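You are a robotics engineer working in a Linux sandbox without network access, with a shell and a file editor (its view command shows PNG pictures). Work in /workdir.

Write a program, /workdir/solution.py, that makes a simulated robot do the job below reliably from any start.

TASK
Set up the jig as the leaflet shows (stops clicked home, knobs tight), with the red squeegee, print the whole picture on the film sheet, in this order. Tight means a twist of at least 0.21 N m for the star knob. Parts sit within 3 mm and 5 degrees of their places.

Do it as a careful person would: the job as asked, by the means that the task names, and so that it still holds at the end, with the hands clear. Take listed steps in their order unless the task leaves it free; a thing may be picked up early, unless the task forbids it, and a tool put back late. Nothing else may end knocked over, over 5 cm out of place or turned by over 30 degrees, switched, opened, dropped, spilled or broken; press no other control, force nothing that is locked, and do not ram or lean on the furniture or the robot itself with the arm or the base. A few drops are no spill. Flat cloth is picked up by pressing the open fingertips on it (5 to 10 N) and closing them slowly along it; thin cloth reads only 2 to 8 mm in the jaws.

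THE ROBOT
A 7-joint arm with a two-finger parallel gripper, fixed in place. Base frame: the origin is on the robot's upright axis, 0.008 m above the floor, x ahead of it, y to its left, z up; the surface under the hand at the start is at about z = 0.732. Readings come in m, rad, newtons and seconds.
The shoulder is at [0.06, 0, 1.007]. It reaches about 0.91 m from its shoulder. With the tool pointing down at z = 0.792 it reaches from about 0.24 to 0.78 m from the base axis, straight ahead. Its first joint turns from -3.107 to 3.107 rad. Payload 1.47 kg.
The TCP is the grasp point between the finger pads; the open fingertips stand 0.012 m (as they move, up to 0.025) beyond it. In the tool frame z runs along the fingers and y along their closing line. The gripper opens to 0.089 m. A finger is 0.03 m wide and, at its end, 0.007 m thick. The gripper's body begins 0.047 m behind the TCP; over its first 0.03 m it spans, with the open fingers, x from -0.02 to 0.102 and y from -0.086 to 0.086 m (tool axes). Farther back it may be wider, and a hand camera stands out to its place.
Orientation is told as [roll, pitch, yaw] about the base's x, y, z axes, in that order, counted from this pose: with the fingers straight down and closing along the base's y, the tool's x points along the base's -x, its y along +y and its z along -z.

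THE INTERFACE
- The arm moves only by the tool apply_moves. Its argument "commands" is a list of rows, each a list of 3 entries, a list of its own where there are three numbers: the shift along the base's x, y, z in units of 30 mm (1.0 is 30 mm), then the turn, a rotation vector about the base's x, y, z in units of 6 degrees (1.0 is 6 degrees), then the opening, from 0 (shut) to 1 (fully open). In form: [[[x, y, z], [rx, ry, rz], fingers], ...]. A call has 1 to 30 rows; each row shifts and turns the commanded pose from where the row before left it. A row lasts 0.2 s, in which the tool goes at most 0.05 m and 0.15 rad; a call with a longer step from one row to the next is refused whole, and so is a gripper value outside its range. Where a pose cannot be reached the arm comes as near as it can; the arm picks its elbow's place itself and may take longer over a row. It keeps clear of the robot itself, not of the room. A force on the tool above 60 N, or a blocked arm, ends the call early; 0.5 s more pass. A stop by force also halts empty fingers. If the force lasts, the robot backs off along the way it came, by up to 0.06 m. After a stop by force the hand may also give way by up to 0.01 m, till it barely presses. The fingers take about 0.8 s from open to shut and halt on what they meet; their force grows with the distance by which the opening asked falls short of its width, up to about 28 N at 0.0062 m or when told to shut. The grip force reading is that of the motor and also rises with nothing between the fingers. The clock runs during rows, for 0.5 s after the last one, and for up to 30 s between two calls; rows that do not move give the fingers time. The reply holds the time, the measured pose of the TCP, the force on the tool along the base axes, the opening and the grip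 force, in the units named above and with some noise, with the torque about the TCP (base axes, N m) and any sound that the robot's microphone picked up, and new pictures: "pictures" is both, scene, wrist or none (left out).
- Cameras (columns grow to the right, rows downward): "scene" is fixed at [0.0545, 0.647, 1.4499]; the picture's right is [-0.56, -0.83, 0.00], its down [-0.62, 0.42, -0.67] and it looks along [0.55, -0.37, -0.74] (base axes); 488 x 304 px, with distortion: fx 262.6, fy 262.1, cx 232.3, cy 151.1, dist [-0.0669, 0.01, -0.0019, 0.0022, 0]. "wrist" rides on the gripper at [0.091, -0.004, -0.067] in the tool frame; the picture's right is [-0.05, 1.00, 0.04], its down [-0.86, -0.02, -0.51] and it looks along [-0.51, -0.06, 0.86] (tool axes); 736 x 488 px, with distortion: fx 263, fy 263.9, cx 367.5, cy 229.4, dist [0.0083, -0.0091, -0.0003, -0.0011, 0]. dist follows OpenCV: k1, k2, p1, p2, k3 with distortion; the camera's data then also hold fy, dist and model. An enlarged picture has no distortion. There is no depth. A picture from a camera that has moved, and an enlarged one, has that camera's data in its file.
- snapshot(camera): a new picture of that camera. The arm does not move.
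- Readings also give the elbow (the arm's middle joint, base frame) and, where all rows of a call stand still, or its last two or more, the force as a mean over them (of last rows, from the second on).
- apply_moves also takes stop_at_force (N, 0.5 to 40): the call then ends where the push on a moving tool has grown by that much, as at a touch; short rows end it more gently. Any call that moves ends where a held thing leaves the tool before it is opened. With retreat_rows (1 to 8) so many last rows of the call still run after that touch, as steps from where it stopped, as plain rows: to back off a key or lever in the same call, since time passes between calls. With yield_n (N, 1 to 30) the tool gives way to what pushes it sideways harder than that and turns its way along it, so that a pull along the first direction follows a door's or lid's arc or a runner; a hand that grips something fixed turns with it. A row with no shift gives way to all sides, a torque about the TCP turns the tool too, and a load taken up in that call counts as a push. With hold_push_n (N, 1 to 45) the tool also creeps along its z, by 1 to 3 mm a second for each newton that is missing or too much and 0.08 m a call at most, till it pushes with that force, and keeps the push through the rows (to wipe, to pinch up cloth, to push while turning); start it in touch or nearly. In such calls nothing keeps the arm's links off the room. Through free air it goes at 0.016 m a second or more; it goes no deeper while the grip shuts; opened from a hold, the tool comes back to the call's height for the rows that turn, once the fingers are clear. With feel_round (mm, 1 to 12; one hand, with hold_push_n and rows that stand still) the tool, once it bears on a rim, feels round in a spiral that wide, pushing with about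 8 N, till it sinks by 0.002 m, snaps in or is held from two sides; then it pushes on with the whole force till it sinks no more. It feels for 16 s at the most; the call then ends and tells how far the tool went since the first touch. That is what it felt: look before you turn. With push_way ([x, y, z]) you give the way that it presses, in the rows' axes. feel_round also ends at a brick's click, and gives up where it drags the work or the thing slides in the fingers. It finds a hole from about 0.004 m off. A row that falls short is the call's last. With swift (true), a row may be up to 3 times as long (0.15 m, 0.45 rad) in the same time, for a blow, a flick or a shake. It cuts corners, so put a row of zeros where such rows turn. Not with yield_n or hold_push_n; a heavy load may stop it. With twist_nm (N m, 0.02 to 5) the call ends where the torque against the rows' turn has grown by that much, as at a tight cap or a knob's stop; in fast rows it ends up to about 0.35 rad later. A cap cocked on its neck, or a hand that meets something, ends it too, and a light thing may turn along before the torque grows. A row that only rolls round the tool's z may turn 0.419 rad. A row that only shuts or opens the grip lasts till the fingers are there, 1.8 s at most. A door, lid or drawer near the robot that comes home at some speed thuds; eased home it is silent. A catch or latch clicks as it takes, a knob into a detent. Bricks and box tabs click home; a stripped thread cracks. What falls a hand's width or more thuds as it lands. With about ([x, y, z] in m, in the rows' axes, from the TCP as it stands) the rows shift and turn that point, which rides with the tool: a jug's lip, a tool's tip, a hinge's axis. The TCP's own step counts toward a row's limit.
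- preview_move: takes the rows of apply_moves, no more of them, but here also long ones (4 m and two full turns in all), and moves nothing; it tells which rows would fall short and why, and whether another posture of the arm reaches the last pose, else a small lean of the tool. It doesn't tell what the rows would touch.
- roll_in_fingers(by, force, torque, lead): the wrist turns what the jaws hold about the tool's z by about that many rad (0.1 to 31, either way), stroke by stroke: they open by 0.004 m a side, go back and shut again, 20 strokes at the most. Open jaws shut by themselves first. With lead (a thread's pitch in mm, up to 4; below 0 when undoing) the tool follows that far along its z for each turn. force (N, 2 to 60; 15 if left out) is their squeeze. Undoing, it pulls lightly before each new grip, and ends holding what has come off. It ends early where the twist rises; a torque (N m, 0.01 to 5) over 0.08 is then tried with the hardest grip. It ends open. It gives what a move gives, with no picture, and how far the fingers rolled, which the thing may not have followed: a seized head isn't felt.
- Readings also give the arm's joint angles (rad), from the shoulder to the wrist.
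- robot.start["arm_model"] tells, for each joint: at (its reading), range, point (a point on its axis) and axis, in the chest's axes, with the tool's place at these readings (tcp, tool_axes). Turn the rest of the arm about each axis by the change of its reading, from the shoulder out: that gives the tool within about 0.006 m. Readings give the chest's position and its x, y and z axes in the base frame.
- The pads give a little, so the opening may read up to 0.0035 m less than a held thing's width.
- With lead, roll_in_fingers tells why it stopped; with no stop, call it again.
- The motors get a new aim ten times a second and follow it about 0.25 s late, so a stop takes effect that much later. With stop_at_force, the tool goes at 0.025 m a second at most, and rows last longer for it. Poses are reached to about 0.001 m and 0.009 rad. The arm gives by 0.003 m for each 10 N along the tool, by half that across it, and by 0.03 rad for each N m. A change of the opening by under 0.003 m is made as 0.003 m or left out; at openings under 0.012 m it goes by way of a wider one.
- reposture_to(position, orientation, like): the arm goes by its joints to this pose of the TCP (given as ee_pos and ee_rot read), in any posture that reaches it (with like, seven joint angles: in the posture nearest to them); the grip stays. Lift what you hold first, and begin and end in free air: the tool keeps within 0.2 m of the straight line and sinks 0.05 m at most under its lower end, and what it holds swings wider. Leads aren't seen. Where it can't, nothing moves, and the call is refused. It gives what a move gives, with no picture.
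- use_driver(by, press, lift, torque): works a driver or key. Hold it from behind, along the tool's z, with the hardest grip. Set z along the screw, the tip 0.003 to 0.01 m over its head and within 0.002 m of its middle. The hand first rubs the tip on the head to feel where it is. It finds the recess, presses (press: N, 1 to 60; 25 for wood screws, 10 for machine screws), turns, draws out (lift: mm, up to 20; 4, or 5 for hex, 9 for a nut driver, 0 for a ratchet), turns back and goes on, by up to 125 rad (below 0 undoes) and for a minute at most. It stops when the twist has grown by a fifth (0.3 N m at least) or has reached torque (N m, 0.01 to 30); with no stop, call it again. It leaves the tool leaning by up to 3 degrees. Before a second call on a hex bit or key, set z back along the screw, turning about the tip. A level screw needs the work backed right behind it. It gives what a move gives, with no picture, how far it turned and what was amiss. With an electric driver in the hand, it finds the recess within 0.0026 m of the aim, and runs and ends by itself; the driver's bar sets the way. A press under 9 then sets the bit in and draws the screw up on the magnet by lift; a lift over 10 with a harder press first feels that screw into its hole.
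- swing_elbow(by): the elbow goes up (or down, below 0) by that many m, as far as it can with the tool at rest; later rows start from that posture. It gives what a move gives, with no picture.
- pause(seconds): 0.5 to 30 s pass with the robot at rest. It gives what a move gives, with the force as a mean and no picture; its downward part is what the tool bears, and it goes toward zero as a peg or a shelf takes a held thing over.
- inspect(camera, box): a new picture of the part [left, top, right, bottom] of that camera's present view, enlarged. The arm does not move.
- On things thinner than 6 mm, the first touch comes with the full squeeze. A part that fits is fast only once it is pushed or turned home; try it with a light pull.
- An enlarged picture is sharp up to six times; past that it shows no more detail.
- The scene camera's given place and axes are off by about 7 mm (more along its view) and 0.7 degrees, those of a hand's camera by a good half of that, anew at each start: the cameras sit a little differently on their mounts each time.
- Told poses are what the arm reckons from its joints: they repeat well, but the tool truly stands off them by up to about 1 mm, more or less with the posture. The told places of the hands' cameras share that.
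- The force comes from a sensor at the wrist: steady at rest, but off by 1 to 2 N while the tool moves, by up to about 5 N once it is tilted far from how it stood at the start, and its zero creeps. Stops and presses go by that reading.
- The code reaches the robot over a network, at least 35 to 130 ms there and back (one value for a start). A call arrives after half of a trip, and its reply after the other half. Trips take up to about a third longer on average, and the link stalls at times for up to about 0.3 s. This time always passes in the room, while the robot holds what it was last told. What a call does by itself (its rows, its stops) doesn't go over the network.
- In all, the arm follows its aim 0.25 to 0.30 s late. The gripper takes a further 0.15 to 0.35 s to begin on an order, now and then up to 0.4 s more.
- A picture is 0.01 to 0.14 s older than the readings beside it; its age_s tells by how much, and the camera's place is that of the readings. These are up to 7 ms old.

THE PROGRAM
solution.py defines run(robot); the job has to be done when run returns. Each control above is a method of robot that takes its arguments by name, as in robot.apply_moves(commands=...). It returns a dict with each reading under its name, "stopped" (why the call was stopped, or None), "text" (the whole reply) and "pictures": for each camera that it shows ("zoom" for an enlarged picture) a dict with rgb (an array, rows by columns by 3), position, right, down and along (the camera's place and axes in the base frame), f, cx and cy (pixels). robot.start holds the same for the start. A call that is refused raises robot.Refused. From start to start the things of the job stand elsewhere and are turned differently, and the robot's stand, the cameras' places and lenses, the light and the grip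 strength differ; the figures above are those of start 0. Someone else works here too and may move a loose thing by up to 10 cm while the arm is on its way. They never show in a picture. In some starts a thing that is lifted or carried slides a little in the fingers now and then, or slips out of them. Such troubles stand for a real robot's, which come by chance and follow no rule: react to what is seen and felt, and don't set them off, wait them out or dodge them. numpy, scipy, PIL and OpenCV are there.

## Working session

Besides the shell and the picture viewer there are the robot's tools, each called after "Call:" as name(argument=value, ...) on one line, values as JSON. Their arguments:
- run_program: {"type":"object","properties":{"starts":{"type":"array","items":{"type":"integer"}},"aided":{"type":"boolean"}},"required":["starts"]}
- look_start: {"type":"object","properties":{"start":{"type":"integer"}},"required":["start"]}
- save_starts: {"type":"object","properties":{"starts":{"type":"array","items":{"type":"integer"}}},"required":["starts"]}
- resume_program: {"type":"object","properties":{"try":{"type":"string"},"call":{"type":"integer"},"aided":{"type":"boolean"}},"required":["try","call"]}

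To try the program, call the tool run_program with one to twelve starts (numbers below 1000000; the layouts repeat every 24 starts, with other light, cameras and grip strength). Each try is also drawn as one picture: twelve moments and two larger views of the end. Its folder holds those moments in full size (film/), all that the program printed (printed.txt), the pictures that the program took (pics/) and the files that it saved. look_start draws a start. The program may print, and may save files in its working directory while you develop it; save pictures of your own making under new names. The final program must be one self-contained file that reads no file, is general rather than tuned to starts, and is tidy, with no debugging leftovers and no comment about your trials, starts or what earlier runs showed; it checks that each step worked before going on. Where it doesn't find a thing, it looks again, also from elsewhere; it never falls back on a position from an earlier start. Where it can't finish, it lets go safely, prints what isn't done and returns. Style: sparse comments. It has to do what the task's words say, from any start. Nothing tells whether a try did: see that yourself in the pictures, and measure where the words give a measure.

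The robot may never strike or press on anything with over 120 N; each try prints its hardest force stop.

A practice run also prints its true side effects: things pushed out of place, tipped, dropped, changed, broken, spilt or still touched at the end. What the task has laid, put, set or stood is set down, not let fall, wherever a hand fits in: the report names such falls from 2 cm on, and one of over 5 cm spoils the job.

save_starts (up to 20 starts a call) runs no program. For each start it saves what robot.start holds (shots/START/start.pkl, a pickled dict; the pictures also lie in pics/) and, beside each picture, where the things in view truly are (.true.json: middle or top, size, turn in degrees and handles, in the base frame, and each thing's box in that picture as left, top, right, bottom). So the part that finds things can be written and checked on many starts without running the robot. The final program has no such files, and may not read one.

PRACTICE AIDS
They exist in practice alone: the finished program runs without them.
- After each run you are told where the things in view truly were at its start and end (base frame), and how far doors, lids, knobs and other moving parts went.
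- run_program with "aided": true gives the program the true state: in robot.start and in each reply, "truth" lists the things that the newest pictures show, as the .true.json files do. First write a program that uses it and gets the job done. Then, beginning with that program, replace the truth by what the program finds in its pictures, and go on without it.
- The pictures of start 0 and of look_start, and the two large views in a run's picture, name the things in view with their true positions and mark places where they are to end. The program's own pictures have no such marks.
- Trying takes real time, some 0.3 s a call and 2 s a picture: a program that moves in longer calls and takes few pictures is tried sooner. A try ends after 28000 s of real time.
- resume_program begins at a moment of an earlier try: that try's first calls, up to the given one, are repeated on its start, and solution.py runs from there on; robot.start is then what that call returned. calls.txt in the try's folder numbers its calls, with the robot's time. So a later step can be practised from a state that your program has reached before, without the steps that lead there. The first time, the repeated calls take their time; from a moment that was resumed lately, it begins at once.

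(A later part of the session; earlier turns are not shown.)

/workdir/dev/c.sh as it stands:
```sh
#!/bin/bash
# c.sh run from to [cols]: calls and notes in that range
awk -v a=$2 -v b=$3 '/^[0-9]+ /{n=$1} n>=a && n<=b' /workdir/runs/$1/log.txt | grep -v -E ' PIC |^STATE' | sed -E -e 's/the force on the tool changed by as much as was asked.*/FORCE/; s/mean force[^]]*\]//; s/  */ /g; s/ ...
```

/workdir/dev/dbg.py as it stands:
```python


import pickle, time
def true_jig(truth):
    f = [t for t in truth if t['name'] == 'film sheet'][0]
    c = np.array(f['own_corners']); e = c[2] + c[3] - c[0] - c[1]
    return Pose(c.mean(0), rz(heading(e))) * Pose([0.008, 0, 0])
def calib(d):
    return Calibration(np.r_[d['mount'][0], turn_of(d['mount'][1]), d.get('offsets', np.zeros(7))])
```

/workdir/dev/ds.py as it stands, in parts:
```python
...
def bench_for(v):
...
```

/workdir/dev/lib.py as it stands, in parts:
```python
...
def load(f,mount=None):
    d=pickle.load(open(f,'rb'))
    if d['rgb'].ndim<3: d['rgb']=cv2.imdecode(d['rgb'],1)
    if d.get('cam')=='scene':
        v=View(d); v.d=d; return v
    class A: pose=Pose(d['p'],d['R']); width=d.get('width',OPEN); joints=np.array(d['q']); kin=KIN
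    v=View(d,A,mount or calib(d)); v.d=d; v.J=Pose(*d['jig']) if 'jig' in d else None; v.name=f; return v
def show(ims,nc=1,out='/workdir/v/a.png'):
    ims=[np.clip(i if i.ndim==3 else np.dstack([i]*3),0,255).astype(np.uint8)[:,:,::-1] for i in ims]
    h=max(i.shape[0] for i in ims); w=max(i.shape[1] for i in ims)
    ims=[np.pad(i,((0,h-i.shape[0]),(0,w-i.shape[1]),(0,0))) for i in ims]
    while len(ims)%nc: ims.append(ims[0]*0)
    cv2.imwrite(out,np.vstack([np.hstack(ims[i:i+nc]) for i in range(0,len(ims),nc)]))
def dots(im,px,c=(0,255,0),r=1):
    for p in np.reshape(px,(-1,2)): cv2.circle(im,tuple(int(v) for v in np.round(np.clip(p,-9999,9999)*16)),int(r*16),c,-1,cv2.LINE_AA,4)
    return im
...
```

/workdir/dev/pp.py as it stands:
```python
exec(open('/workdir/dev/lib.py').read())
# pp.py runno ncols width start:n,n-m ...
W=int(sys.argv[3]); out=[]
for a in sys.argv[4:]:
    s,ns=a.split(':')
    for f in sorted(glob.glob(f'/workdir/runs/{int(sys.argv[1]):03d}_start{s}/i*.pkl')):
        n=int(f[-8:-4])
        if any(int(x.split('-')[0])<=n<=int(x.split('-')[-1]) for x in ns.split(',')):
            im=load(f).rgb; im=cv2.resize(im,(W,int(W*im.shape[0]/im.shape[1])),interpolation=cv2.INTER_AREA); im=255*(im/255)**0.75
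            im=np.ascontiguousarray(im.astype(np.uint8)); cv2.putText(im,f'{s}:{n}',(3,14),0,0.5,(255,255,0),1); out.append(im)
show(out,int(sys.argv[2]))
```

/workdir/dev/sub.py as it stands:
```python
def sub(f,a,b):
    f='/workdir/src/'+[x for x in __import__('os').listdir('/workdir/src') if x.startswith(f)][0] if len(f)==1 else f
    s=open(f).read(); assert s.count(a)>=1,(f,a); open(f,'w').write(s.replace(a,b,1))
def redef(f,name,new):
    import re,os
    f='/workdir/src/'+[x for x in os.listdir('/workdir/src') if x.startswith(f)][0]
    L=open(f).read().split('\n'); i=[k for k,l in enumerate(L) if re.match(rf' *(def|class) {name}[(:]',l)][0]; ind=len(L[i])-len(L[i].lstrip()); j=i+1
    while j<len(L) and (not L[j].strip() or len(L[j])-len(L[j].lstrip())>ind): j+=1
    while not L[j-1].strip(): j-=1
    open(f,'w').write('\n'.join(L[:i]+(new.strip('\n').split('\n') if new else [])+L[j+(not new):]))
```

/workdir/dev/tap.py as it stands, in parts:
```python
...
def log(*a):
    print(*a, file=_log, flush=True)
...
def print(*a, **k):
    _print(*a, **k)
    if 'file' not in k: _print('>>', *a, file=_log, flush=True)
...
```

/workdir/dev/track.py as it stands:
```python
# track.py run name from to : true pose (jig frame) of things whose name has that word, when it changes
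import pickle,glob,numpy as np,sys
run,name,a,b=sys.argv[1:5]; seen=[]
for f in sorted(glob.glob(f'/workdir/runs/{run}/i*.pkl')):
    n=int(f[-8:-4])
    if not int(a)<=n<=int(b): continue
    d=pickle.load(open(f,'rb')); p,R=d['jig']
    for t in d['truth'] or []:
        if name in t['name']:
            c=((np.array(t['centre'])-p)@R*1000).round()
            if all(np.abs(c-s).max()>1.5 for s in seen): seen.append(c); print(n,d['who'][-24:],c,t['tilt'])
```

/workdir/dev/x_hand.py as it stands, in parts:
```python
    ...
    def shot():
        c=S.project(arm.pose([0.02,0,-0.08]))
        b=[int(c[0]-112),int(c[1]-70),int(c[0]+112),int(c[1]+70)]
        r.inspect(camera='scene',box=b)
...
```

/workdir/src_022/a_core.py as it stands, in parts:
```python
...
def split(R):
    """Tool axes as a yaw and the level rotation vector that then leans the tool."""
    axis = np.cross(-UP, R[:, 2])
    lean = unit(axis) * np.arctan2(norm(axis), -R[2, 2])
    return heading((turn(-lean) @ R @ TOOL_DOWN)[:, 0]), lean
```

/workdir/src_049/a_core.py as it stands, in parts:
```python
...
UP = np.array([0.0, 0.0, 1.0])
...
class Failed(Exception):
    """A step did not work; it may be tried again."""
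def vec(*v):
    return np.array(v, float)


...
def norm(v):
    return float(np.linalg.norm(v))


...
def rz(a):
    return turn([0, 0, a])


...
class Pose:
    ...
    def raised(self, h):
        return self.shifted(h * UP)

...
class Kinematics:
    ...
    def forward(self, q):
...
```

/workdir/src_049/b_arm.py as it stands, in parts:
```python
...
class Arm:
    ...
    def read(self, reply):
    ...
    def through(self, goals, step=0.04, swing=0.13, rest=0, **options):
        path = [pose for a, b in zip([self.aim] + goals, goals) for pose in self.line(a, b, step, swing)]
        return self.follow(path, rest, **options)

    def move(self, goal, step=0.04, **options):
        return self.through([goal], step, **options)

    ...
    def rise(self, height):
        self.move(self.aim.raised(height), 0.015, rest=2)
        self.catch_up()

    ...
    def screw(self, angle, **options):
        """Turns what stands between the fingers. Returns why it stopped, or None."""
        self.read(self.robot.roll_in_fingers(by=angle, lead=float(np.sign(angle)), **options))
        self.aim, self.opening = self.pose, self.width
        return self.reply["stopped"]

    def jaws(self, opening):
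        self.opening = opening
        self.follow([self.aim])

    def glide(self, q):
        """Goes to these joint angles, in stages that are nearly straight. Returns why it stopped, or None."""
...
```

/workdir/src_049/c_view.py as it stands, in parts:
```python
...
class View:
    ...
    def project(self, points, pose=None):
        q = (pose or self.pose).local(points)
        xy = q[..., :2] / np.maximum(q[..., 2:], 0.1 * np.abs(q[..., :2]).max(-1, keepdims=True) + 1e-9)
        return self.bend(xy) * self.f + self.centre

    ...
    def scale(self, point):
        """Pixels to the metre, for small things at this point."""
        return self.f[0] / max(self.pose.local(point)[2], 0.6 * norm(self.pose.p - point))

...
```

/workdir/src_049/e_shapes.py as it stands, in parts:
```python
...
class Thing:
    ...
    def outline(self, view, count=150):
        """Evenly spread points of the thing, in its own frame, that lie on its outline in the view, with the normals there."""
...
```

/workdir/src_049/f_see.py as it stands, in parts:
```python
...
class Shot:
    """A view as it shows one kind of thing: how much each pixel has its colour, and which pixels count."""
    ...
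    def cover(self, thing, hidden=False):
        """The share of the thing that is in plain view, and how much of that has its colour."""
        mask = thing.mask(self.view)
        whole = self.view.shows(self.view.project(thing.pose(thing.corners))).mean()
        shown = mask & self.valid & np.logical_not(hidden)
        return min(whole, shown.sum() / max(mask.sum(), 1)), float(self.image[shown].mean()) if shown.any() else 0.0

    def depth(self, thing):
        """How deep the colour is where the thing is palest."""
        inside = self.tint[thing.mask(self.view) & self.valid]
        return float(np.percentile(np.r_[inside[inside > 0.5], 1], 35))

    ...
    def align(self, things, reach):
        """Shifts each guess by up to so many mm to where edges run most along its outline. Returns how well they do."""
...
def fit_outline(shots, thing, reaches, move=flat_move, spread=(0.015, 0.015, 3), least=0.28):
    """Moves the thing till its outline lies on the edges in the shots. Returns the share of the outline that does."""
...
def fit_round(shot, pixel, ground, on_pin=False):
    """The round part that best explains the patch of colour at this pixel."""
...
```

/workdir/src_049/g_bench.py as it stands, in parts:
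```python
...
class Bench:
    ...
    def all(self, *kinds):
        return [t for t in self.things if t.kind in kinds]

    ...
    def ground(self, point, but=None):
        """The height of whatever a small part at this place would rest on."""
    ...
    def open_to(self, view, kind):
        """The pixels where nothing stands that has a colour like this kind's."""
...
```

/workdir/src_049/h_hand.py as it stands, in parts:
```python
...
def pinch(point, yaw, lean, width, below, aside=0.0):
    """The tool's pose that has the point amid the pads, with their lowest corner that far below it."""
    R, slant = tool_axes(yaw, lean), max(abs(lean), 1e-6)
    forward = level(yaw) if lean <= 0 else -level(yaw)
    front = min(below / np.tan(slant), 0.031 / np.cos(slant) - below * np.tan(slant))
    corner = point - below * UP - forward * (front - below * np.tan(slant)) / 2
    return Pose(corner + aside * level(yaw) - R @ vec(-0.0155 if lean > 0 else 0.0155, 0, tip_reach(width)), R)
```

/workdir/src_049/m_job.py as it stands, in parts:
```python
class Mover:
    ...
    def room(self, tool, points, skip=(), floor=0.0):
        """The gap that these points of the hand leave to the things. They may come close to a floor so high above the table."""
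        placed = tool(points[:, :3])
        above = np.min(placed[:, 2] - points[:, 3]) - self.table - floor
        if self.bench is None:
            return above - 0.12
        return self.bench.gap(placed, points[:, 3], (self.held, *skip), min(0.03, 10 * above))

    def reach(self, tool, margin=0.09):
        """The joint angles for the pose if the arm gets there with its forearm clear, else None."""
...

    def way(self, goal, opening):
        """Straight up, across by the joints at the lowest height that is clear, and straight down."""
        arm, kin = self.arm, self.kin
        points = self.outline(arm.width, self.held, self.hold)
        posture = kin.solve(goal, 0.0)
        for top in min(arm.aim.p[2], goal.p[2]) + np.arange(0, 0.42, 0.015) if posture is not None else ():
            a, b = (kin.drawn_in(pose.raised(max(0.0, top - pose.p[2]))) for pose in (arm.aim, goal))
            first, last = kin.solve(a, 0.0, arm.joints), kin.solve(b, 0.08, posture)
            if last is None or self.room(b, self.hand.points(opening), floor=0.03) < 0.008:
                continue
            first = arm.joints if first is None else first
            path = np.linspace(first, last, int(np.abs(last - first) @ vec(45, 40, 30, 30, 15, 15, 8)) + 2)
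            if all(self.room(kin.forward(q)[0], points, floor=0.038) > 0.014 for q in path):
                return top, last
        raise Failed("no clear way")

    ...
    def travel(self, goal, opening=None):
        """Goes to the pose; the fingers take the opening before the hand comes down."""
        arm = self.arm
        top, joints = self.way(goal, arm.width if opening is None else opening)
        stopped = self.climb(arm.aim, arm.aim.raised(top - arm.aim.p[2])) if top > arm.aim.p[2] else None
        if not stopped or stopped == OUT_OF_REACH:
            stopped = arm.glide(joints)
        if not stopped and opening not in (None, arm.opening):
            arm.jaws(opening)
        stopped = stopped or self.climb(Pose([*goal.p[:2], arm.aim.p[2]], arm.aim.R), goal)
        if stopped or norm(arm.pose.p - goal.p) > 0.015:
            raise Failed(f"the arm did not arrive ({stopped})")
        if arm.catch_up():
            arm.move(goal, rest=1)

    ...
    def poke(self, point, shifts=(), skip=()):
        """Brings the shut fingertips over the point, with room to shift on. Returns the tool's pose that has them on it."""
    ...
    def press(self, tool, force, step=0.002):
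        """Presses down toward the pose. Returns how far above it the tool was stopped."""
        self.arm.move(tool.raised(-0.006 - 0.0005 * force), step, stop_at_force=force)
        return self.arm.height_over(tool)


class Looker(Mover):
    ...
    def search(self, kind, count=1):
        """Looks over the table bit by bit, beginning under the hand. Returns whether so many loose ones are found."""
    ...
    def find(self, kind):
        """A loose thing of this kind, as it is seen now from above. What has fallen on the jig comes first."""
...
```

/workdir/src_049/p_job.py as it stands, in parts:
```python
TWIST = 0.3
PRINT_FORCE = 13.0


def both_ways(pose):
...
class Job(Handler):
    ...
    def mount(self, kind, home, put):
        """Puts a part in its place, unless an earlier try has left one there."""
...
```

```bash
cd /workdir && cat > /tmp/t.py <<'EOF'
import re,glob,numpy as np
rows=[]
for f in sorted(glob.glob('runs/046*/log.txt')+glob.glob('runs/050*/log.txt')):
    prev=None
    for l in open(f):
        m=re.search(r' q \[([^]]*)\](.*)',l)
        if not m: continue
        q=np.array(m[1].split(),float)
        if 'roll_in_fingers' in l: rows.append((f[14:17],prev,q,m[2][m[2].find('fingers r'):]))
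        prev=q
print(len(rows), np.histogram([abs(r[2][2]) for r in rows],[0,.15,.3,.5,.8,1.2,3])[0])
for s,a,b,t in rows:
    if abs(b[2])>0.55 or 'torque asked' not in t: print(s,a[[2,3,6]],b[[1,2,3,6]],t[15:150])
print(np.round(sorted(r[1][6] for r in rows if abs(r[2][2])<=0.55),1))
EOF
python3 /tmp/t.py; for f in runs/0[45]*/log.txt; do grep -B1 "^strayed" $f | grep -v "^--" | sed -E 's/ p \[.* q / q /' | cut -c1-110 | paste - - | sed "s/^/${f:5:12} /"; done | awk '{if ($NF>0.7) print}' | cut -c1-150 | tail -12
```

```text
193 [27 40 77 32  8  9]
100 [-0.   1.5 -2.2] [ 0.7 -0.3  1.5  3. ]  21.118 strokes: 7
100 [-0.3  1.5  3. ] [ 0.7 -0.2  1.5  3.1]  15.708 strokes: 6
100 [ 0.   2.2 -2.7] [0.2 0.1 2.2 2.8]  21.118 strokes: 7
100 [0.1 2.2 2.8] [0.2 0.2 2.2 2.8]  15.708 strokes: 6
100 [0.2 2.2 2.8] [ 0.3  0.7  2.2 -0.4]  0.698 strokes: 2 stopped: the twist at the wrist rose to the torque asked for
100 [0.  1.7 1. ] [ 0.6 -0.4  1.7  3.1]  17.977 strokes: 7
100 [-0.4  1.7  3.1] [ 0.6 -0.4  1.7  3.1]  15.708 strokes: 6
100 [0.  2.4 1. ] [0.1 0.2 2.4 2.7]  17.453 strokes: 7
100 [0.2 2.4 2.7] [0.1 0.2 2.4 2.7]  15.708 strokes: 6
101 [ 0.1  1.6 -2.8] [ 0.6 -0.2  1.6  2.5]  21.118 strokes: 7
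101 [-0.2  1.6  2.5] [ 0.6 -0.2  1.6  3. ]  16.232 strokes: 6
101 [ 0.   2.3 -2.1] [0.2 0.2 2.3 3. ]  20.769 strokes: 7
101 [0.2 2.3 3. ] [0.2 0.3 2.3 2.8]  15.533 strokes: 6
101 [0.  1.8 1. ] [ 0.6 -0.4  1.8  3.1]  17.977 strokes: 7
101 [-0.4  1.8  3.1] [ 0.6 -0.4  1.8  3.1]  15.708 strokes: 6
101 [ 0.1  2.5 -2.7] [0.  0.3 2.5 2.7]  21.118 strokes: 7
101 [0.3 2.5 2.7] [0.  0.3 2.5 2.7]  15.708 strokes: 6
106 [-0.   1.5 -2.2] [ 0.7 -0.4  1.5  3.1]  21.118 strokes: 7
106 [-0.4  1.5  3.1] [ 0.7 -0.3  1.5  3. ]  15.533 strokes: 6
106 [ 0.   2.2 -1.9] [0.2 0.1 2.2 3. ]  20.595 strokes: 7
106 [0.1 2.2 3. ] [0.3 0.2 2.2 2.8]  15.533 strokes: 6
106 [0.  1.8 0.1] [ 0.6 -0.7  1.8  3.1]  19.024 strokes: 7
106 [-0.7  1.8  3.1] [ 0.6 -0.7  1.8  3.1]  15.708 strokes: 6
106 [ 0.1  2.5 -1. ] [-0.   0.3  2.5  2.7]  19.373 strokes: 7
106 [0.3 2.5 2.7] [-0.   0.4  2.5  2.7]  15.708 strokes: 6
107 [ 0.   1.8 -2.8] [ 0.5 -0.1  1.8  2.4]  20.944 strokes: 7
107 [-0.1  1.8  2.4] [ 0.5 -0.3  1.8  3.1]  16.406 strokes: 6
107 [-0.   2.4 -2.1] [0.1 0.4 2.4 2.7]  20.42 strokes: 7
107 [0.4 2.4 2.7] [0.1 0.5 2.4 2.7]  15.708 strokes: 6
107 [0.5 2.4 2.7] [0.1 0.6 2.4 1.2]  1.484 strokes: 3 stopped: the twist at the wrist rose to the torque asked for
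107 [0. 2. 1.] [ 0.4 -0.5  1.9  3.1]  17.977 strokes: 7
107 [-0.5  1.9  3.1] [ 1.  -1.4  1.9  3. ]  8.744 strokes: 8
107 [ 0.   2.6 -1.2] [-0.1  0.4  2.6  2.6]  19.548 strokes: 7
107 [0.4 2.6 2.6] [-0.1  0.5  2.6  2.6]  15.708 strokes: 6
97/ [-0.   1.3 -2.8] [ 0.8 -0.5  1.3  2.5]  21.118 strokes: 7
97/ [-0.5  1.3  2.5] [ 0.8 -0.4  1.3  2.8]  16.057 strokes: 6
97/ [0.  2.1 1. ] [ 0.3 -0.1  2.1  2.7]  17.453 strokes: 7
97/ [-0.1  2.1  2.7] [ 0.3 -0.1  2.1  2.7]  15.708 strokes: 6
97/ [ 0.   1.6 -0. ] [ 0.7 -0.6  1.6  2.9]  18.85 strokes: 7
97/ [-0.6  1.6  2.9] [ 0.7 -0.6  1.6  2.9]  15.708 strokes: 6
97/ [ 0.   2.3 -0.1] [ 0.1 -0.1  2.3  2.7]  18.5 strokes: 7
97/ [-0.1  2.3  2.7] [ 0.1 -0.2  2.3  2.7]  15.708 strokes: 6
99/ [ 0.   1.7 -2.2] [ 0.6 -0.3  1.7  3. ]  21.118 strokes: 7
99/ [-0.3  1.7  3. ] [ 0.6 -0.2  1.7  3.1]  15.708 strokes: 6
99/ [ 0.   2.3 -2.1] [0.1 0.3 2.3 2.8]  20.595 strokes: 7
99/ [0.3 2.3 2.8] [0.1 0.4 2.4 2.7]  15.533 strokes: 6
99/ [0.4 2.4 2.7] [0.1 0.6 2.4 0.5]  1.902 strokes: 3 stopped: the twist at the wrist rose to the torque asked for
99/ [-0.   1.9  1. ] [ 0.5 -0.4  1.8  3.1]  17.977 strokes: 7
99/ [-0.4  1.8  3.1] [ 0.5 -0.5  1.9  3.1]  15.708 strokes: 6
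99/ [ 0.   2.5 -1.2] [-0.   0.3  2.5  2.7]  19.548 strokes: 7
99/ [0.3 2.5 2.7] [-0.   0.4  2.5  2.7]  15.708 strokes: 6
122 [-0.   2.2  0.7] [ 0.2 -0.3  2.2  2.7]  17.802 strokes: 7
122 [-0.3  2.2  2.7] [ 0.3 -0.3  2.2  2.7]  15.708 strokes: 6
122 [ 0.   2.8 -1.3] [-0.4  0.9  2.7  3.1]  20.42 strokes: 7
122 [0.9 2.7 3.1] [-0.4  0.9  2.8  2.3]  5.48 strokes: 7
122 [-0.   2.1  0.2] [ 0.3 -0.5  2.1  2.6]  18.326 strokes: 7
122 [-0.5  2.1  2.6] [ 1.  -1.4  2.   3. ]  9.529 strokes: 8
122 [-1.4  2.   3. ] [ 0.3 -0.6  2.1 -0.2]  9.512 strokes: 6 stopped: the twist at the wrist rose to the torque asked for
122 [-0.   2.7 -1. ] [-0.2  0.1  2.7  2.8]  19.548 strokes: 7
122 [0.1 2.7 2.8] [-0.2  0.1  2.7  2.8]  15.708 strokes: 6
126 [0.  2.3 0.4] [ 0.2 -0.1  2.2  2.6]  17.977 strokes: 7
126 [-0.1  2.2  2.6] [ 0.2 -0.1  2.3  2.7]  15.708 strokes: 6
126 [ 0.   2.8 -1. ] [-0.4  0.7  2.8  2.8]  19.722 strokes: 7
126 [0.7 2.8 2.8] [-0.4  0.7  2.8  2.8]  15.708 strokes: 6
126 [0.  2.4 0.9] [ 0.1 -0.2  2.4  2.6]  17.453 strokes: 7
126 [-0.2  2.4  2.6] [ 0.1 -0.3  2.4  2.8]  15.882 strokes: 6
126 [-0.   2.9 -1.8] [-0.7  0.8  2.9  3.1]  21.118 strokes: 7
126 [0.8 2.9 3.1] [-0.7  0.9  2.9  3.1]  15.708 strokes: 6
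127 [ 0.1  1.7 -2.8] [ 0.6 -0.2  1.7  2.4]  21.118 strokes: 7
127 [-0.2  1.7  2.4] [ 1.4 -1.5  1.6  3.1]  7.051 strokes: 9
127 [-1.5  1.6  3.1] [ 1.4 -1.5  1.6  3.1]  0.035 strokes: 5 stopped: the arm has no room for the strokes
127 [-0.   2.3 -2.2] [0.1 0.2 2.3 2.9]  20.769 strokes: 7
127 [0.2 2.3 2.9] [0.1 0.3 2.3 2.7]  15.533 strokes: 6
127 [ 0.1  1.7 -2.8] [ 0.6 -0.4  1.7  2.5]  21.118 strokes: 7
127 [-0.4  1.7  2.5] [ 0.6 -0.4  1.7  3. ]  16.232 strokes: 6
127 [0.  2.4 0.8] [0.1 0.1 2.4 2.7]  17.628 strokes: 7
127 [0.1 2.4 2.7] [0.1 0.2 2.4 2.8]  15.708 strokes: 6
132 [0.  1.9 1. ] [ 0.4 -0.3  1.9  2.8]  17.628 strokes: 7
132 [-0.3  1.9  2.8] [ 0.4 -0.2  2.   2.8]  15.708 strokes: 6
132 [ 0.   2.5 -0.9] [-0.   0.4  2.5  2.7]  19.373 strokes: 7
132 [0.4 2.5 2.7] [-0.   0.4  2.5  2.7]  15.708 strokes: 6
132 [0.  2.2 1. ] [ 0.2 -0.3  2.2  2.7]  17.453 strokes: 7
132 [-0.3  2.2  2.7] [ 0.3 -0.3  2.2  2.7]  15.708 strokes: 6
132 [-0.   2.8 -1.1] [-0.6  1.1  2.7  3.1]  20.42 strokes: 7
132 [1.1 2.7 3.1] [-0.4  0.9  2.7  3.1]  15.533 strokes: 6
133 [0.  2.2 0.9] [ 0.3 -0.2  2.2  2.7]  17.628 strokes: 7
133 [-0.2  2.2  2.7] [ 0.3 -0.2  2.2  2.8]  15.708 strokes: 6
133 [ 0.   2.7 -1. ] [-0.2  0.6  2.7  3. ]  19.897 strokes: 7
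133 [0.6 2.7 3. ] [-0.2  0.6  2.7  3. ]  15.708 strokes: 6
133 [0.  2.3 0.9] [ 0.2 -0.4  2.3  2.7]  17.628 strokes: 7
133 [-0.4  2.3  2.7] [ 0.2 -0.4  2.3  2.7]  15.708 strokes: 6
133 [ 0.   2.9 -1.9] [-0.6  1.   2.8  3.1]  21.118 strokes: 7
133 [1.  2.8 3.1] [-0.6  1.   2.8  3.1]  15.708 strokes: 6
134 [ 0.  2. -0.] [ 0.4 -0.7  2.   3.1]  19.024 strokes: 7
134 [-0.7  2.   3.1] [ 0.4 -0.7  2.   3.1]  15.708 strokes: 6
134 [-0.   2.5 -2.4] [-0.1  0.4  2.5  2.6]  20.769 strokes: 7
134 [0.4 2.5 2.6] [-0.1  0.4  2.5  2.6]  15.708 strokes: 6
134 [0.  2.3 0. ] [ 0.2 -0.2  2.2  2.8]  18.5 strokes: 7
134 [-0.2  2.2  2.8] [ 0.2 -0.2  2.2  2.8]  15.708 strokes: 6
134 [-0.   2.8 -2.1] [-0.4  0.6  2.8  3. ]  21.136 strokes: 7
134 [0.6 2.8 3. ] [-1.4  1.3  2.7  2.6]  12.741 strokes: 5
134 [1.3 2.7 2.6] [-1.   1.2  2.8 -0.7]  3.77 strokes: 4 stopped: the twist at the wrist rose to the torque asked for
135 [ 0.1  2.  -2.8] [ 0.4 -0.3  2.   2.5]  21.118 strokes: 7
135 [-0.3  2.   2.5] [ 0.4 -0.6  2.   3.1]  16.406 strokes: 6
135 [ 0.   2.6 -1.1] [-0.1  0.4  2.6  2.6]  19.548 strokes: 7
135 [0.4 2.6 2.6] [-0.1  0.5  2.6  2.7]  15.708 strokes: 6
135 [0.  2.1 0.9] [ 0.4 -0.6  2.1  3.1]  18.151 strokes: 7
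135 [-0.6  2.1  3.1] [ 0.8 -1.2  2.   3. ]  8.709 strokes: 8
135 [ 0.   2.7 -1.9] [-0.2  0.3  2.7  2.8]  20.42 strokes: 7
135 [0.3 2.7 2.8] [-0.2  0.2  2.7  2.8]  15.708 strokes: 6
136 [0.  1.4 0.1] [ 0.7 -0.4  1.4  2.9]  18.675 strokes: 7
136 [-0.4  1.4  2.9] [ 0.7 -0.4  1.4  2.9]  15.708 strokes: 6
136 [ 0.   2.1 -2.3] [ 0.3 -0.2  2.1  3. ]  21.118 strokes: 7
136 [-0.2  2.1  3. ] [ 0.3 -0.1  2.1  2.7]  15.359 strokes: 6
136 [0.  2.  0.8] [ 0.4 -0.3  2.   2.7]  17.802 strokes: 7
136 [-0.3  2.   2.7] [ 1.2 -1.5  1.9  3. ]  10.263 strokes: 7
136 [ 0.   2.6 -2.8] [-0.1  0.4  2.6  2.6]  21.118 strokes: 7
136 [0.4 2.6 2.6] [-0.1  0.4  2.6  2.8]  15.882 strokes: 6
138 [-0.   1.7 -2.7] [ 0.6 -0.   1.7  1.8]  20.246 strokes: 7
138 [-0.   1.7  1.8] [ 0.6 -0.2  1.7  3. ]  16.93 strokes: 6
138 [ 0.   2.3 -2.1] [0.2 0.2 2.3 2.9]  20.595 strokes: 7
138 [0.2 2.3 2.9] [0.2 0.3 2.3 2.7]  15.533 strokes: 6
138 [-0.   1.9  1. ] [ 0.5 -0.5  1.9  3.1]  17.977 strokes: 7
138 [-0.5  1.9  3.1] [ 0.9 -1.2  1.8  3.1]  8.762 strokes: 7
138 [ 0.   2.6 -1.1] [-0.   0.4  2.6  2.6]  19.373 strokes: 7
138 [0.4 2.6 2.6] [-0.   0.5  2.6  2.6]  15.708 strokes: 6
139 [ 0.1  1.7 -2.9] [ 0.5 -0.2  1.7  2.4]  21.118 strokes: 7
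139 [-0.2  1.7  2.4] [ 0.6 -0.4  1.7  3.1]  16.406 strokes: 6
139 [ 0.2  2.4 -2.8] [0.1 0.3 2.4 2.6]  21.118 strokes: 7
139 [0.3 2.4 2.6] [0.1 0.4 2.4 2.7]  15.708 strokes: 6
139 [ 0.1  1.8 -2.8] [ 0.5 -0.4  1.8  2.4]  21.118 strokes: 7
139 [-0.4  1.8  2.4] [ 0.6 -0.6  1.8  3.1]  16.406 strokes: 6
139 [ 0.   2.5 -1.3] [0.  0.1 2.5 2.7]  19.722 strokes: 7
139 [0.1 2.5 2.7] [0.  0.2 2.5 2.7]  15.708 strokes: 6
[-2.9 -2.8 -2.8 -2.8 -2.8 -2.8 -2.8 -2.8 -2.8 -2.8 -2.7 -2.7 -2.7 -2.4
 -2.3 -2.2 -2.2 -2.2 -2.2 -2.1 -2.1 -2.1 -2.1 -1.9 -1.9 -1.3 -1.2 -1.2
 -1.1 -1.1 -1.  -1.  -0.9 -0.1  0.   0.1  0.2  0.2  0.4  0.7  0.8  0.8
  0.9  0.9  0.9  1.   1.   1.   1.   1.   1.   1.   1.   1.   1.8  2.3
  2.4  2.4  2.5  2.5  2.5  2.6  2.6  2.6  2.6  2.6  2.6  2.6  2.6  2.6
  2.6  2.6  2.7  2.7  2.7  2.7  2.7  2.7  2.7  2.7  2.7  2.7  2.7  2.7
  2.7  2.7  2.7  2.7  2.7  2.7  2.7  2.7  2.7  2.7  2.7  2.7  2.7  2.7
  2.7  2.7  2.7  2.7  2.7  2.8  2.8  2.8  2.8  2.8  2.8  2.8  2.8  2.8
  2.8  2.8  2.8  2.8  2.8  2.8  2.8  2.8  2.8  2.9  2.9  2.9  2.9  2.9
  3.   3.   3.   3.   3.   3.   3.   3.   3.   3.   3.   3.   3.   3.1
  3.1  3.1  3.1  3.1  3.1  3.1  3.1  3.1  3.1  3.1  3.1  3.1  3.1  3.1
  3.1  3.1  3.1  3.1]
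047_start108 481 826s mount/put_round/make_room/set_down/carry/travel/glide reposture_to  q [-0.4  0.3 -0.2  2.2  1.   1.  	strayed 1.2419332819746236
050_start127 455 925s fit_knob/poke/travel/glide/glide reposture_to  q [ 1.5  0.8 -0.8  1.6  0.6  1.3  2.8] stopped: the he	strayed 0.78sed: -e expression #1, char 16: unknown option to 's'
sed: -e expression #1, char 18: unknown option to 's'
sed: -e expression #1, char 18: unknown option to 's'
sed: -e expression #1, char 18: unknown option to 's'
sed: -e expression #1, char 18: unknown option to 's'
sed: -e expression #1, char 18: unknown option to 's'
sed: -e expression #1, char 18: unknown option to 's'
sed: -e expression #1, char 18: unknown option to 's'
sed: -e expression #1, char 18: unknown option to 's'
sed: -e expression #1, char 18: unknown option to 's'
sed: -e expression #1, char 18: unknown option to 's'
sed: -e expression #1, char 18: unknown option to 's'
sed: -e expression #1, char 18: unknown option to 's'
sed: -e expression #1, char 18: unknown option to 's'
sed: -e expression #1, char 18: unknown option to 's'
sed: -e expression #1, char 18: unknown option to 's'
sed: -e expression #1, char 18: unknown option to 's'
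sed: -e expression #1, char 18: unknown option to 's'
```

```bash
cd /workdir && cat > /tmp/e.py <<'EOF'
exec(open('dev/sub.py').read())
sub('b','''    def jaws(self, opening):''','''    def lift_elbow(self):
        if abs(self.kin.forward(self.joints)[2][3, 2]) > 0.4:
            self.read(self.robot.swing_elbow(by=0.3))

    def jaws(self, opening):''')
sub('m','''    def way(self, goal, opening):''','''    def is_clear(self, first, last, room):
        """Whether the hand and what it holds have that room all the way from these joint angles to those."""
        points = self.outline(self.arm.width, self.held, self.hold)
        path = np.linspace(first, last, int(np.abs(last - first) @ vec(45, 40, 30, 30, 15, 15, 8)) + 2)
        return all(self.room(self.kin.forward(q)[0], points, floor=0.024 + room) > room for q in path)

    def way(self, goal, opening):''')
sub('m','''        points = self.outline(arm.width, self.held, self.hold)
        posture''','''        posture''')
sub('m','''            first = arm.joints if first is None else first
            path = np.linspace(first, last, int(np.abs(last - first) @ vec(45, 40, 30, 30, 15, 15, 8)) + 2)
            if all(self.room(kin.forward(q)[0], points, floor=0.038) > 0.014 for q in path):
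''','''            if self.is_clear(arm.joints if first is None else first, last, 0.014):
''')
sub('m','''        top, joints = self.way(goal,''','''        arm.lift_elbow()
        top, joints = self.way(goal,''')
sub('m','''            stopped = arm.glide(joints)
''','''            stopped = arm.glide(joints) if self.is_clear(arm.joints, joints, 0.005) else "no clear way"
''')
redef('p','fit_knob','''
    def tighten(self, knob):
        """Turns the knob in strokes that keep the wrist well within its range. Returns whether it took the full twist."""
        def off_middle(tool):
            q = self.reach(tool) if self.room(tool, self.hand.points(0.045), [knob]) > 0.002 else None
            return np.inf if q is None else abs(q[6] + STROKE / 2)

        arm = self.arm
        tool = min((pinch(knob.pose.p, knob.pose.yaw + k * np.pi / 3, 0, 0.03, 0.007) for k in range(6)), key=off_middle)
        self.travel(tool.raised(0.03), 0.045)
        if arm.move(tool, 0.005, rest=1, stop_at_force=6):
            raise Failed("the fingers met something beside the knob")
        for _ in range(16):
            stopped = arm.screw(STROKE, torque=TWIST)
            if stopped:
                break
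            arm.jaws(0.045)
            arm.through([Pose(tool.p, rz(-k * STROKE / 2) @ tool.R) for k in (1, 0)], swing=0.145, rest=1)
        arm.rise(0.03)
        return "torque asked" in (stopped or "")

    def fit_knob(self, home):
        knob = self.mount("knob", home, self.put_round)
        tight = self.tighten(knob)
        height = self.press(self.poke(home.p + knob.rest_height * UP).raised(-THREAD), 3)
        self.arm.rise(0.02)
        log('knob top', height)
        knob.pose = home.raised(height - THREAD)
        if not tight or abs(height) > 0.003:
            raise Failed("the knob is not tight")
''')
sub('p','''TWIST = 0.3
''','''TWIST = 0.3
THREAD = 0.0065
STROKE = 4 * np.pi / 3
''')
EOF
python3 /tmp/e.py
dev/c.sh 050_start128 280 290 175 | grep -v "travel/climb\|travel/jaws\|hover"; python3 dev/track.py 050_start128 spacer 270 380 | tail -3; grep -E "^ +(new|gone) stop|^fit stop" runs/050_start129/log.txt | head -12 | cut -c1-110; python3 dev/pp.py 050 3 420 128:290-292
```

```text
281 482s put_round/carry/travel/glide reposture_to p [-85.6 -135.1 101.8] F [-0.4 -0.7 0.2] w18.0 g28.1
283 487s put_round/slip_on/press/through n19 stop_at=4 p [-84.4 -135.4 35.9] F [-0.8 -0.5 1.5] w18.0 g27.9 stopped in row 19: FORCE
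slip_on -3.8636e-07
284 488s put_round/release/jaws n1 p [-84.9 -134.5 35.8] F [-0.7 -0.3 0.6] w26.9 g0.1 
285 490s put_round/release/rise/through n6 p [-84.7 -135.5 80.9] F [-0.7 -0.3 0.5] w26.9 g0.1 
sits spacer 0.38 0.0008 T jig [0.4 -0.9 0.4] tilt 0
FAILED mount the spacer is not at its place
272 put_round/find/look_down [   2. -268.   -4.] 0
272 put_round/find/look_down [-84. 126.  14.] 0
290 mount/sits [ -85. -128.   14.] 0
   new stop [  80. -179.    8.] 0.91 0.0
   new stop [  78. -285.    8.] 0.83 0.0
   new stop [-107. -515.    8.] 0.92 0.0
fit stop 0.46 z 0.0 [-0.4 -0.1  0. ] TRUE-off jig [ 0.3 -0.3  1. ] tilt 90
fit stop 0.56 z 0.0 [-0.2 -0.2  0. ] TRUE-off jig [ 0.6 -0.5  1. ] tilt 90
fit stop 0.41 1.0 [ 0.5 -0.5  0. ] 0.01 TRUE-off jig [ 0.  -0.1  1. ] tilt 90
fit stop 0.75 z 0.0 [-0.3  0.1  0. ] TRUE-off jig [ 0.2 -0.4  1. ] tilt 90
fit stop 0.5 1.0 [-0.  -0.5  0. ] 0.0 TRUE-off jig [0.2 0.1 1. ] tilt 90
fit stop 0.58 1.0 [0.9 0.2 0. ] 0.0 TRUE-off jig [-0.7 -0.7  1. ] tilt 90
fit stop 0.55 z 0.0 [-0.4 -0.1  0. ] TRUE-off jig [-0.1 -0.1  1. ] tilt 90
   new stop [  77. -286.    8.] 0.81 0.0
fit stop 0.51 z 0.0 [-0.3 -0.2  0. ] TRUE-off jig [ 0.2 -0.3  1. ] tilt 90
```

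View /workdir/v/a.png

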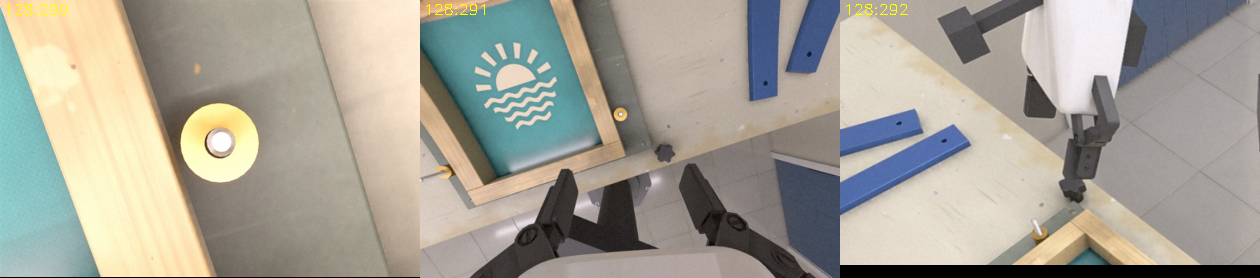

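```bash
cd /workdir && grep -B1 -E "^fit stop" runs/050_start129/log.txt | grep PIC | head -7 | awk '{printf "%s ", $1}'; python3 dev/pp.py 050 3 420 129:$(grep -B1 -E "^fit stop" runs/050_start129/log.txt | grep PIC | sed -n '1p;4p;7p' | awk '{print $1}' | paste -sd,); cat dev/one.py; sed -n 1,40p dev/lib.py
```

```text
52 56 59 64 67 71 97 exec(open('/workdir/dev/ds.py').read())
# one.py kind run:start:n ...
kind=sys.argv[1]; C=[]
for a in sys.argv[2:]:
    r,s,n=map(int,a.split(':')); v=load(f'/workdir/runs/{r:03d}_start{s}/i{n:04d}.pkl'); B,T=bench_for(v); shot=Shot(v,kind,B.open_to(v,kind)); found=list(B.spot(shot))
    for t in T:
        if t['kind']==kind and v.shows(v.project(t['c'])[None])[0]:
            c=t['c']; b=min(found,key=lambda o:norm(o.pose.p-c)) if found else None
            if b and b.quality>.7 and norm(b.pose.p-c)<.004: continue
            e=fit_round(shot,v.project(c),B.ground(c))
            print(a,(v.J.local(c)*1000).round(),'tilt',t['tilt'],'found',b and (round(b.quality,2),((b.pose.p-c)*1000).round(),b.pose.R[2,2].round(1)),'direct',round(e.quality,2),((e.pose.p-c)*1000).round(),e.pose.R[2,2].round(1))
            z=3500/v.scale(c); p=v.project(c); M=np.float32([[z,0,130-z*p[0]],[0,z,130-z*p[1]]])
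            im=np.ascontiguousarray(cv2.warpAffine(255*(v.rgb/255)**.7,M,(260,260)).astype(np.uint8)); dots(im,(v.project(e.pose(e.outline(v,60)[0]))-p)*z+130,(0,255,0),.7)
            C+=[im,cv2.warpAffine(shot.tint*85*shot.valid,M,(260,260))]
show(C,6)
import glob,sys,os,json
for _f in sorted(glob.glob('/workdir/src/*.py'))+['/workdir/dev/dbg.py']:
    exec(compile(open(_f).read(),_f,'exec'))
np.set_printoptions(suppress=True,precision=4,linewidth=180,legacy='1.25')
KIN=Kinematics(pickle.load(open('/workdir/shots/0/start.pkl','rb')))
def load(f,mount=None):
    d=pickle.load(open(f,'rb'))
    if d['rgb'].ndim<3: d['rgb']=cv2.imdecode(d['rgb'],1)
    if d.get('cam')=='scene':
        v=View(d); v.d=d; return v
    class A: pose=Pose(d['p'],d['R']); width=d.get('width',OPEN); joints=np.array(d['q']); kin=KIN
    v=View(d,A,mount or calib(d)); v.d=d; v.J=Pose(*d['jig']) if 'jig' in d else None; v.name=f; return v
def show(ims,nc=1,out='/workdir/v/a.png'):
    ims=[np.clip(i if i.ndim==3 else np.dstack([i]*3),0,255).astype(np.uint8)[:,:,::-1] for i in ims]
    h=max(i.shape[0] for i in ims); w=max(i.shape[1] for i in ims)
    ims=[np.pad(i,((0,h-i.shape[0]),(0,w-i.shape[1]),(0,0))) for i in ims]
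    while len(ims)%nc: ims.append(ims[0]*0)
    cv2.imwrite(out,np.vstack([np.hstack(ims[i:i+nc]) for i in range(0,len(ims),nc)]))
def dots(im,px,c=(0,255,0),r=1):
    for p in np.reshape(px,(-1,2)): cv2.circle(im,tuple(int(v) for v in np.round(np.clip(p,-9999,9999)*16)),int(r*16),c,-1,cv2.LINE_AA,4)
    return im
def views(run): return [load(f) for f in sorted(glob.glob(f'/workdir/runs/{run}/i*.pkl'))]
def grid(v,F,hx,hy,cell,g=0.01,gain=1.4):
    xs=np.arange(-round(hx/cell),round(hx/cell)+1)*cell; ys=np.arange(-round(hy/cell),round(hy/cell)+1)*cell
    im=v.plan(F,xs,ys)[0]*gain
    for i,x in enumerate(xs):
        if abs(wrap(x,g))<cell/2: im[i,::(6 if abs(x)>1e-6 else 2)]=(0,255,0)
    for i,x in enumerate(ys):
        if abs(wrap(x,g))<cell/2: im[::(6 if abs(x)>1e-6 else 2),i]=(0,255,0)
    return im
def tr(v,name): return [t for t in v.d['truth'] if name in t['name']]
def tpose(t): return Pose(t['centre'],rz(np.radians(t['yaw'])))
def offline(path,cls):
    cwd=os.getcwd(); os.chdir('/tmp'); exec(open('/workdir/dev/tap.py').read(),globals()); os.chdir(cwd)
    globals()['log']=_print; globals()['print']=_print
    blob=open(path,'rb').read()
    class R: start=pickle.loads(blob)['start']; Refused=ValueError
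    return load_state(R,blob,cls)
```

View /workdir/v/a.png

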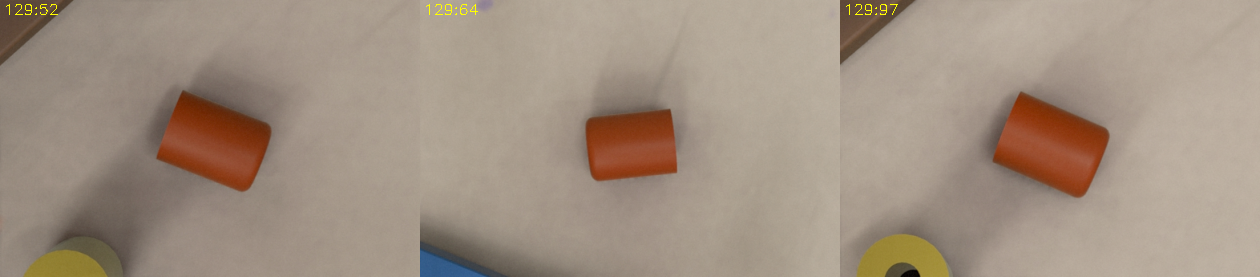

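```bash
cd /workdir && cat > /tmp/t.py <<'EOF'
exec(open('/workdir/dev/ds.py').read())
C=[]
for n in (52,64):
    v=load(f'/workdir/runs/050_start129/i{n:04d}.pkl'); B,T=bench_for(v); shot=Shot(v,'stop',B.open_to(v,'stop'))
    c=min((t['c'] for t in T if t['kind']=='stop'),key=lambda c:norm(v.project(c)-v.size/2))
    e=fit_round(shot,v.project(c),B.ground(c)); p=v.project(c).astype(int)
    print(n,e.quality,fit_outline([shot],e,(0.002,0.001)),shot.align([e],0),shot.cover(e),shot.depth(e),v.table,v.rgb[p[1],p[0]],v.scale(c))
    im=np.ascontiguousarray(v.rgb.astype(np.uint8)); dots(im,v.project(e.pose(e.outline(v,60)[0])))
    s=np.s_[p[1]-120:p[1]+120,p[0]-130:p[0]+130]; C+=[im[s],(shot.tint*85)[s]]
show(C,4)
EOF
python3 /tmp/t.py; grep -E "^jig|^plate" runs/050_start129/log.txt | cut -c1-250; sed -n '/def find_edges/,/^$/p' src/c_view.py
```

```text
52 0.49106002740340426 0.9696969696969697 [0.688] (1.0, 0.42064791917800903) 0.6768615245819092 [131. 116. 103.] [113.  40.  18.] 8183.807375565367
64 0.7195148357207783 1.0 [0.8511] (1.0, 0.5437849760055542) 0.7110899090766907 [150. 136. 119.] [120.  46.  22.] 7143.645978690799
jig 0.9880108991825614 [ 0.4075 -0.0812  0.7675] -0.07965527360229818 [0.0004 0.004  0.0033] [ 0.0105  0.0025 -0.0078] [ 0.0012 -0.0009 -0.0012  0.0008 -0.0003 -0.0021 -0.0001] TRUE-off [0.  0.1 0.5]
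plate -0.00048531217767211476 [ 0.  -0.1  0.5]
jig 0.986938775510204 [ 0.4075 -0.0812  0.767 ] -0.07988488945634042 [0.0004 0.0038 0.0036] [ 0.0105  0.0024 -0.0075] [ 0.001  -0.0007 -0.0009  0.001  -0.0003 -0.0027 -0.0001] TRUE-off [-0.   0.1  1. ]
    def find_edges(self, pixels, normals, reach, tint=None, top=1.0):
        """Along each normal, the place within reach where the light, or else the tint, drops most steeply, and how steeply."""
        def drop(values):
            return -ndimage.gaussian_filter1d(values, 1.6, axis=1, order=1, mode="nearest")
```

View /workdir/v/a.png

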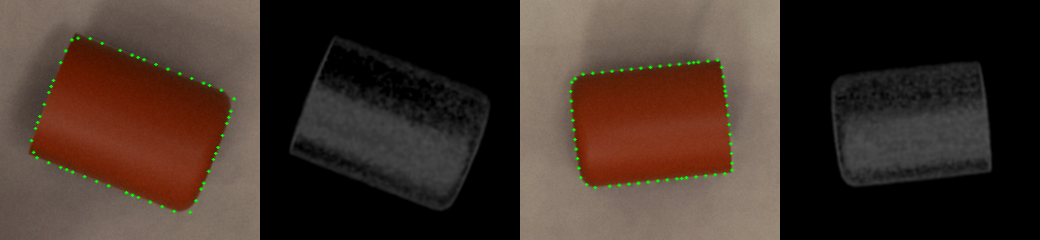

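```bash
cd /workdir; cat dev/ds.py; ls shots | wc -l; ls shots/0 shots/0/pics; head -c 700 shots/0/pics/000_wrist.true.json
```

```text
exec(open('/workdir/dev/lib.py').read())
import re,collections,multiprocessing
def log(*a): pass
def states(run):
    return [(int(m[1]),m[0]) for m in re.findall(r'STATE (s\d+) after call (\d+)',open(run+'/log.txt').read())]
def bench_for(v):
    run=os.path.dirname(v.name); n=int(v.name[-8:-4]); S=states(run); s=([x for x in S if x[0]<n] or S[:1])[-1]
    d=pickle.load(open(f'{run}/{s[1]}.state','rb')); B=Bench(v.J,vec(.06,0,1.007)); B.colours=d['colours']; B.things=[]
    for k,p,R,q,size,f,wk in d['things']:
        t=Thing(k,Pose(p,R),q,size); t.fixed=f
        if f or k=='squeegee': B.things.append(t)
    T=[]
    for t in v.d['truth']:
        k=t['name'].split()[-1]; t['kind']=k; t['c']=np.array(t['centre'])
        if k in PIECES and k!='leaflet' and not any(o.kind==k and o.fixed and norm((o.pose.p-t['c'])[:2])<.01 for o in B.things):
            T.append(t)
            if k=='bar' and t['tilt']<5: B.things.append(Thing(k,Pose(t['c'],rz(np.radians(t['yaw']+90)))))
            if k=='screen' and t['tilt']<5: B.things.append(Thing(k,Pose(t['c'],rz(np.radians(t['yaw']+90)))))
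    B.balance(v); return B,T
def index(runs):
    W=[];Z=[];seen=set()
    for r in runs:
      for f in sorted(glob.glob(f'/workdir/runs/{r}_*/i*.pkl')):
        d=pickle.load(open(f,'rb')); who=d['who']
        if d.get('cam')=='scene' or not d.get('truth') or 'find_jig' in who: continue
        key=(os.path.dirname(f),d['kind'],tuple((d['p']*50).round()),tuple(sorted(tuple((np.array(t['centre'])*100).round()) for t in d['truth'])))
        if key in seen: continue
        seen.add(key)
        if d['kind']=='wrist' and 'look_down' in who and 'print' not in who and 'locate' not in who: W.append(f)
        elif who.split('/')[-1] in('refit','recheck','sits','has_slid'): Z.append((f,who))
    return W,Z
if __name__=='__main__' and sys.argv[0].endswith('ds.py'):
    W,Z=index(sys.argv[1:]); pickle.dump((W,Z),open('/workdir/dev/index.pkl','wb')); print(len(W),len(Z),collections.Counter(w.split('/')[-1] for _,w in Z))
30
shots/0:
pics
start.pkl

shots/0/pics:
000_scene.json
000_scene.png
000_scene.true.json
000_wrist.json
000_wrist.png
000_wrist.true.json
{"time_s": 0.0, "things": [{"name": "teal printing screen", "centre": [0.483, 0.517, 0.745], "size": [0.23, 0.29, 0.025], "yaw": 56.0, "tilt": 0, "foot_top_z": [0.732, 0.757], "box": [719, 175, 778, 284]}, {"name": "brass spacer", "centre": [0.624, -0.059, 0.746], "size": [0.018, 0.018, 0.027], "yaw": 92.0, "tilt": 0, "foot_top_z": [0.732, 0.759], "box": [451, 262, 466, 280]}, {"name": "brass spacer", "centre": [0.466, -0.109, 0.746], "size": [0.018, 0.018, 0.027], "yaw": -10.0, "tilt": 0, "foot_top_z": [0.732, 0.759], "box": [430, 178, 446, 196]}, {"name": "brass spacer", "centre": [0.508, -0.131, 0.746], "size": [0.018, 0.018, 0.027], "yaw": 160.0, "tilt": 0, "foot_top_z": [0.732, 0.759], 
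```

Call:
save_starts(starts=[2000,2001,2002,2003,2004,2005,2006,2007,2008,2009,2010,2011,2012,2013,2014,2015,2016,2017,2018,2019])

```text
shots/2000: start.pkl, pics/000_scene.true.json, pics/000_wrist.true.json
shots/2001: start.pkl, pics/000_scene.true.json, pics/000_wrist.true.json
shots/2002: start.pkl, pics/000_scene.true.json, pics/000_wrist.true.json
shots/2003: start.pkl, pics/000_scene.true.json, pics/000_wrist.true.json
shots/2004: start.pkl, pics/000_scene.true.json, pics/000_wrist.true.json
shots/2005: start.pkl, pics/000_scene.true.json, pics/000_wrist.true.json
shots/2006: start.pkl, pics/000_scene.true.json, pics/000_wrist.true.json
shots/2007: start.pkl, pics/000_scene.true.json, pics/000_wrist.true.json
shots/2008: start.pkl, pics/000_scene.true.json, pics/000_wrist.true.json
shots/2009: start.pkl, pics/000_scene.true.json, pics/000_wrist.true.json
shots/2010: start.pkl, pics/000_scene.true.json, pics/000_wrist.true.json
shots/2011: start.pkl, pics/000_scene.true.json, pics/000_wrist.true.json
shots/2012: start.pkl, pics/000_scene.true.json, pics/000_wrist.true.json
shots/2013: start.pkl, pics/000_scene.true.json, pics/000_wrist.true.json
shots/2014: start.pkl, pics/000_scene.true.json, pics/000_wrist.true.json
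shots/2015: start.pkl, pics/000_scene.true.json, pics/000_wrist.true.json
shots/2016: start.pkl, pics/000_scene.true.json, pics/000_wrist.true.json
shots/2017: start.pkl, pics/000_scene.true.json, pics/000_wrist.true.json
shots/2018: start.pkl, pics/000_scene.true.json, pics/000_wrist.true.json
shots/2019: start.pkl, pics/000_scene.true.json, pics/000_wrist.true.json
```

Call:
save_starts(starts=[2020,2021,2022,2023,2024,2025,2026,2027,2028,2029,2030,2031,2032,2033,2034,2035,2036,2037,2038,2039])

```text
shots/2020: start.pkl, pics/000_scene.true.json, pics/000_wrist.true.json
shots/2021: start.pkl, pics/000_scene.true.json, pics/000_wrist.true.json
shots/2022: start.pkl, pics/000_scene.true.json, pics/000_wrist.true.json
shots/2023: start.pkl, pics/000_scene.true.json, pics/000_wrist.true.json
shots/2024: start.pkl, pics/000_scene.true.json, pics/000_wrist.true.json
shots/2025: start.pkl, pics/000_scene.true.json, pics/000_wrist.true.json
shots/2026: start.pkl, pics/000_scene.true.json, pics/000_wrist.true.json
shots/2027: start.pkl, pics/000_scene.true.json, pics/000_wrist.true.json
shots/2028: start.pkl, pics/000_scene.true.json, pics/000_wrist.true.json
shots/2029: start.pkl, pics/000_scene.true.json, pics/000_wrist.true.json
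shots/2030: start.pkl, pics/000_scene.true.json, pics/000_wrist.true.json
shots/2031: start.pkl, pics/000_scene.true.json, pics/000_wrist.true.json
shots/2032: start.pkl, pics/000_scene.true.json, pics/000_wrist.true.json
shots/2033: start.pkl, pics/000_scene.true.json, pics/000_wrist.true.json
shots/2034: start.pkl, pics/000_scene.true.json, pics/000_wrist.true.json
shots/2035: start.pkl, pics/000_scene.true.json, pics/000_wrist.true.json
shots/2036: start.pkl, pics/000_scene.true.json, pics/000_wrist.true.json
shots/2037: start.pkl, pics/000_scene.true.json, pics/000_wrist.true.json
shots/2038: start.pkl, pics/000_scene.true.json, pics/000_wrist.true.json
shots/2039: start.pkl, pics/000_scene.true.json, pics/000_wrist.true.json
```

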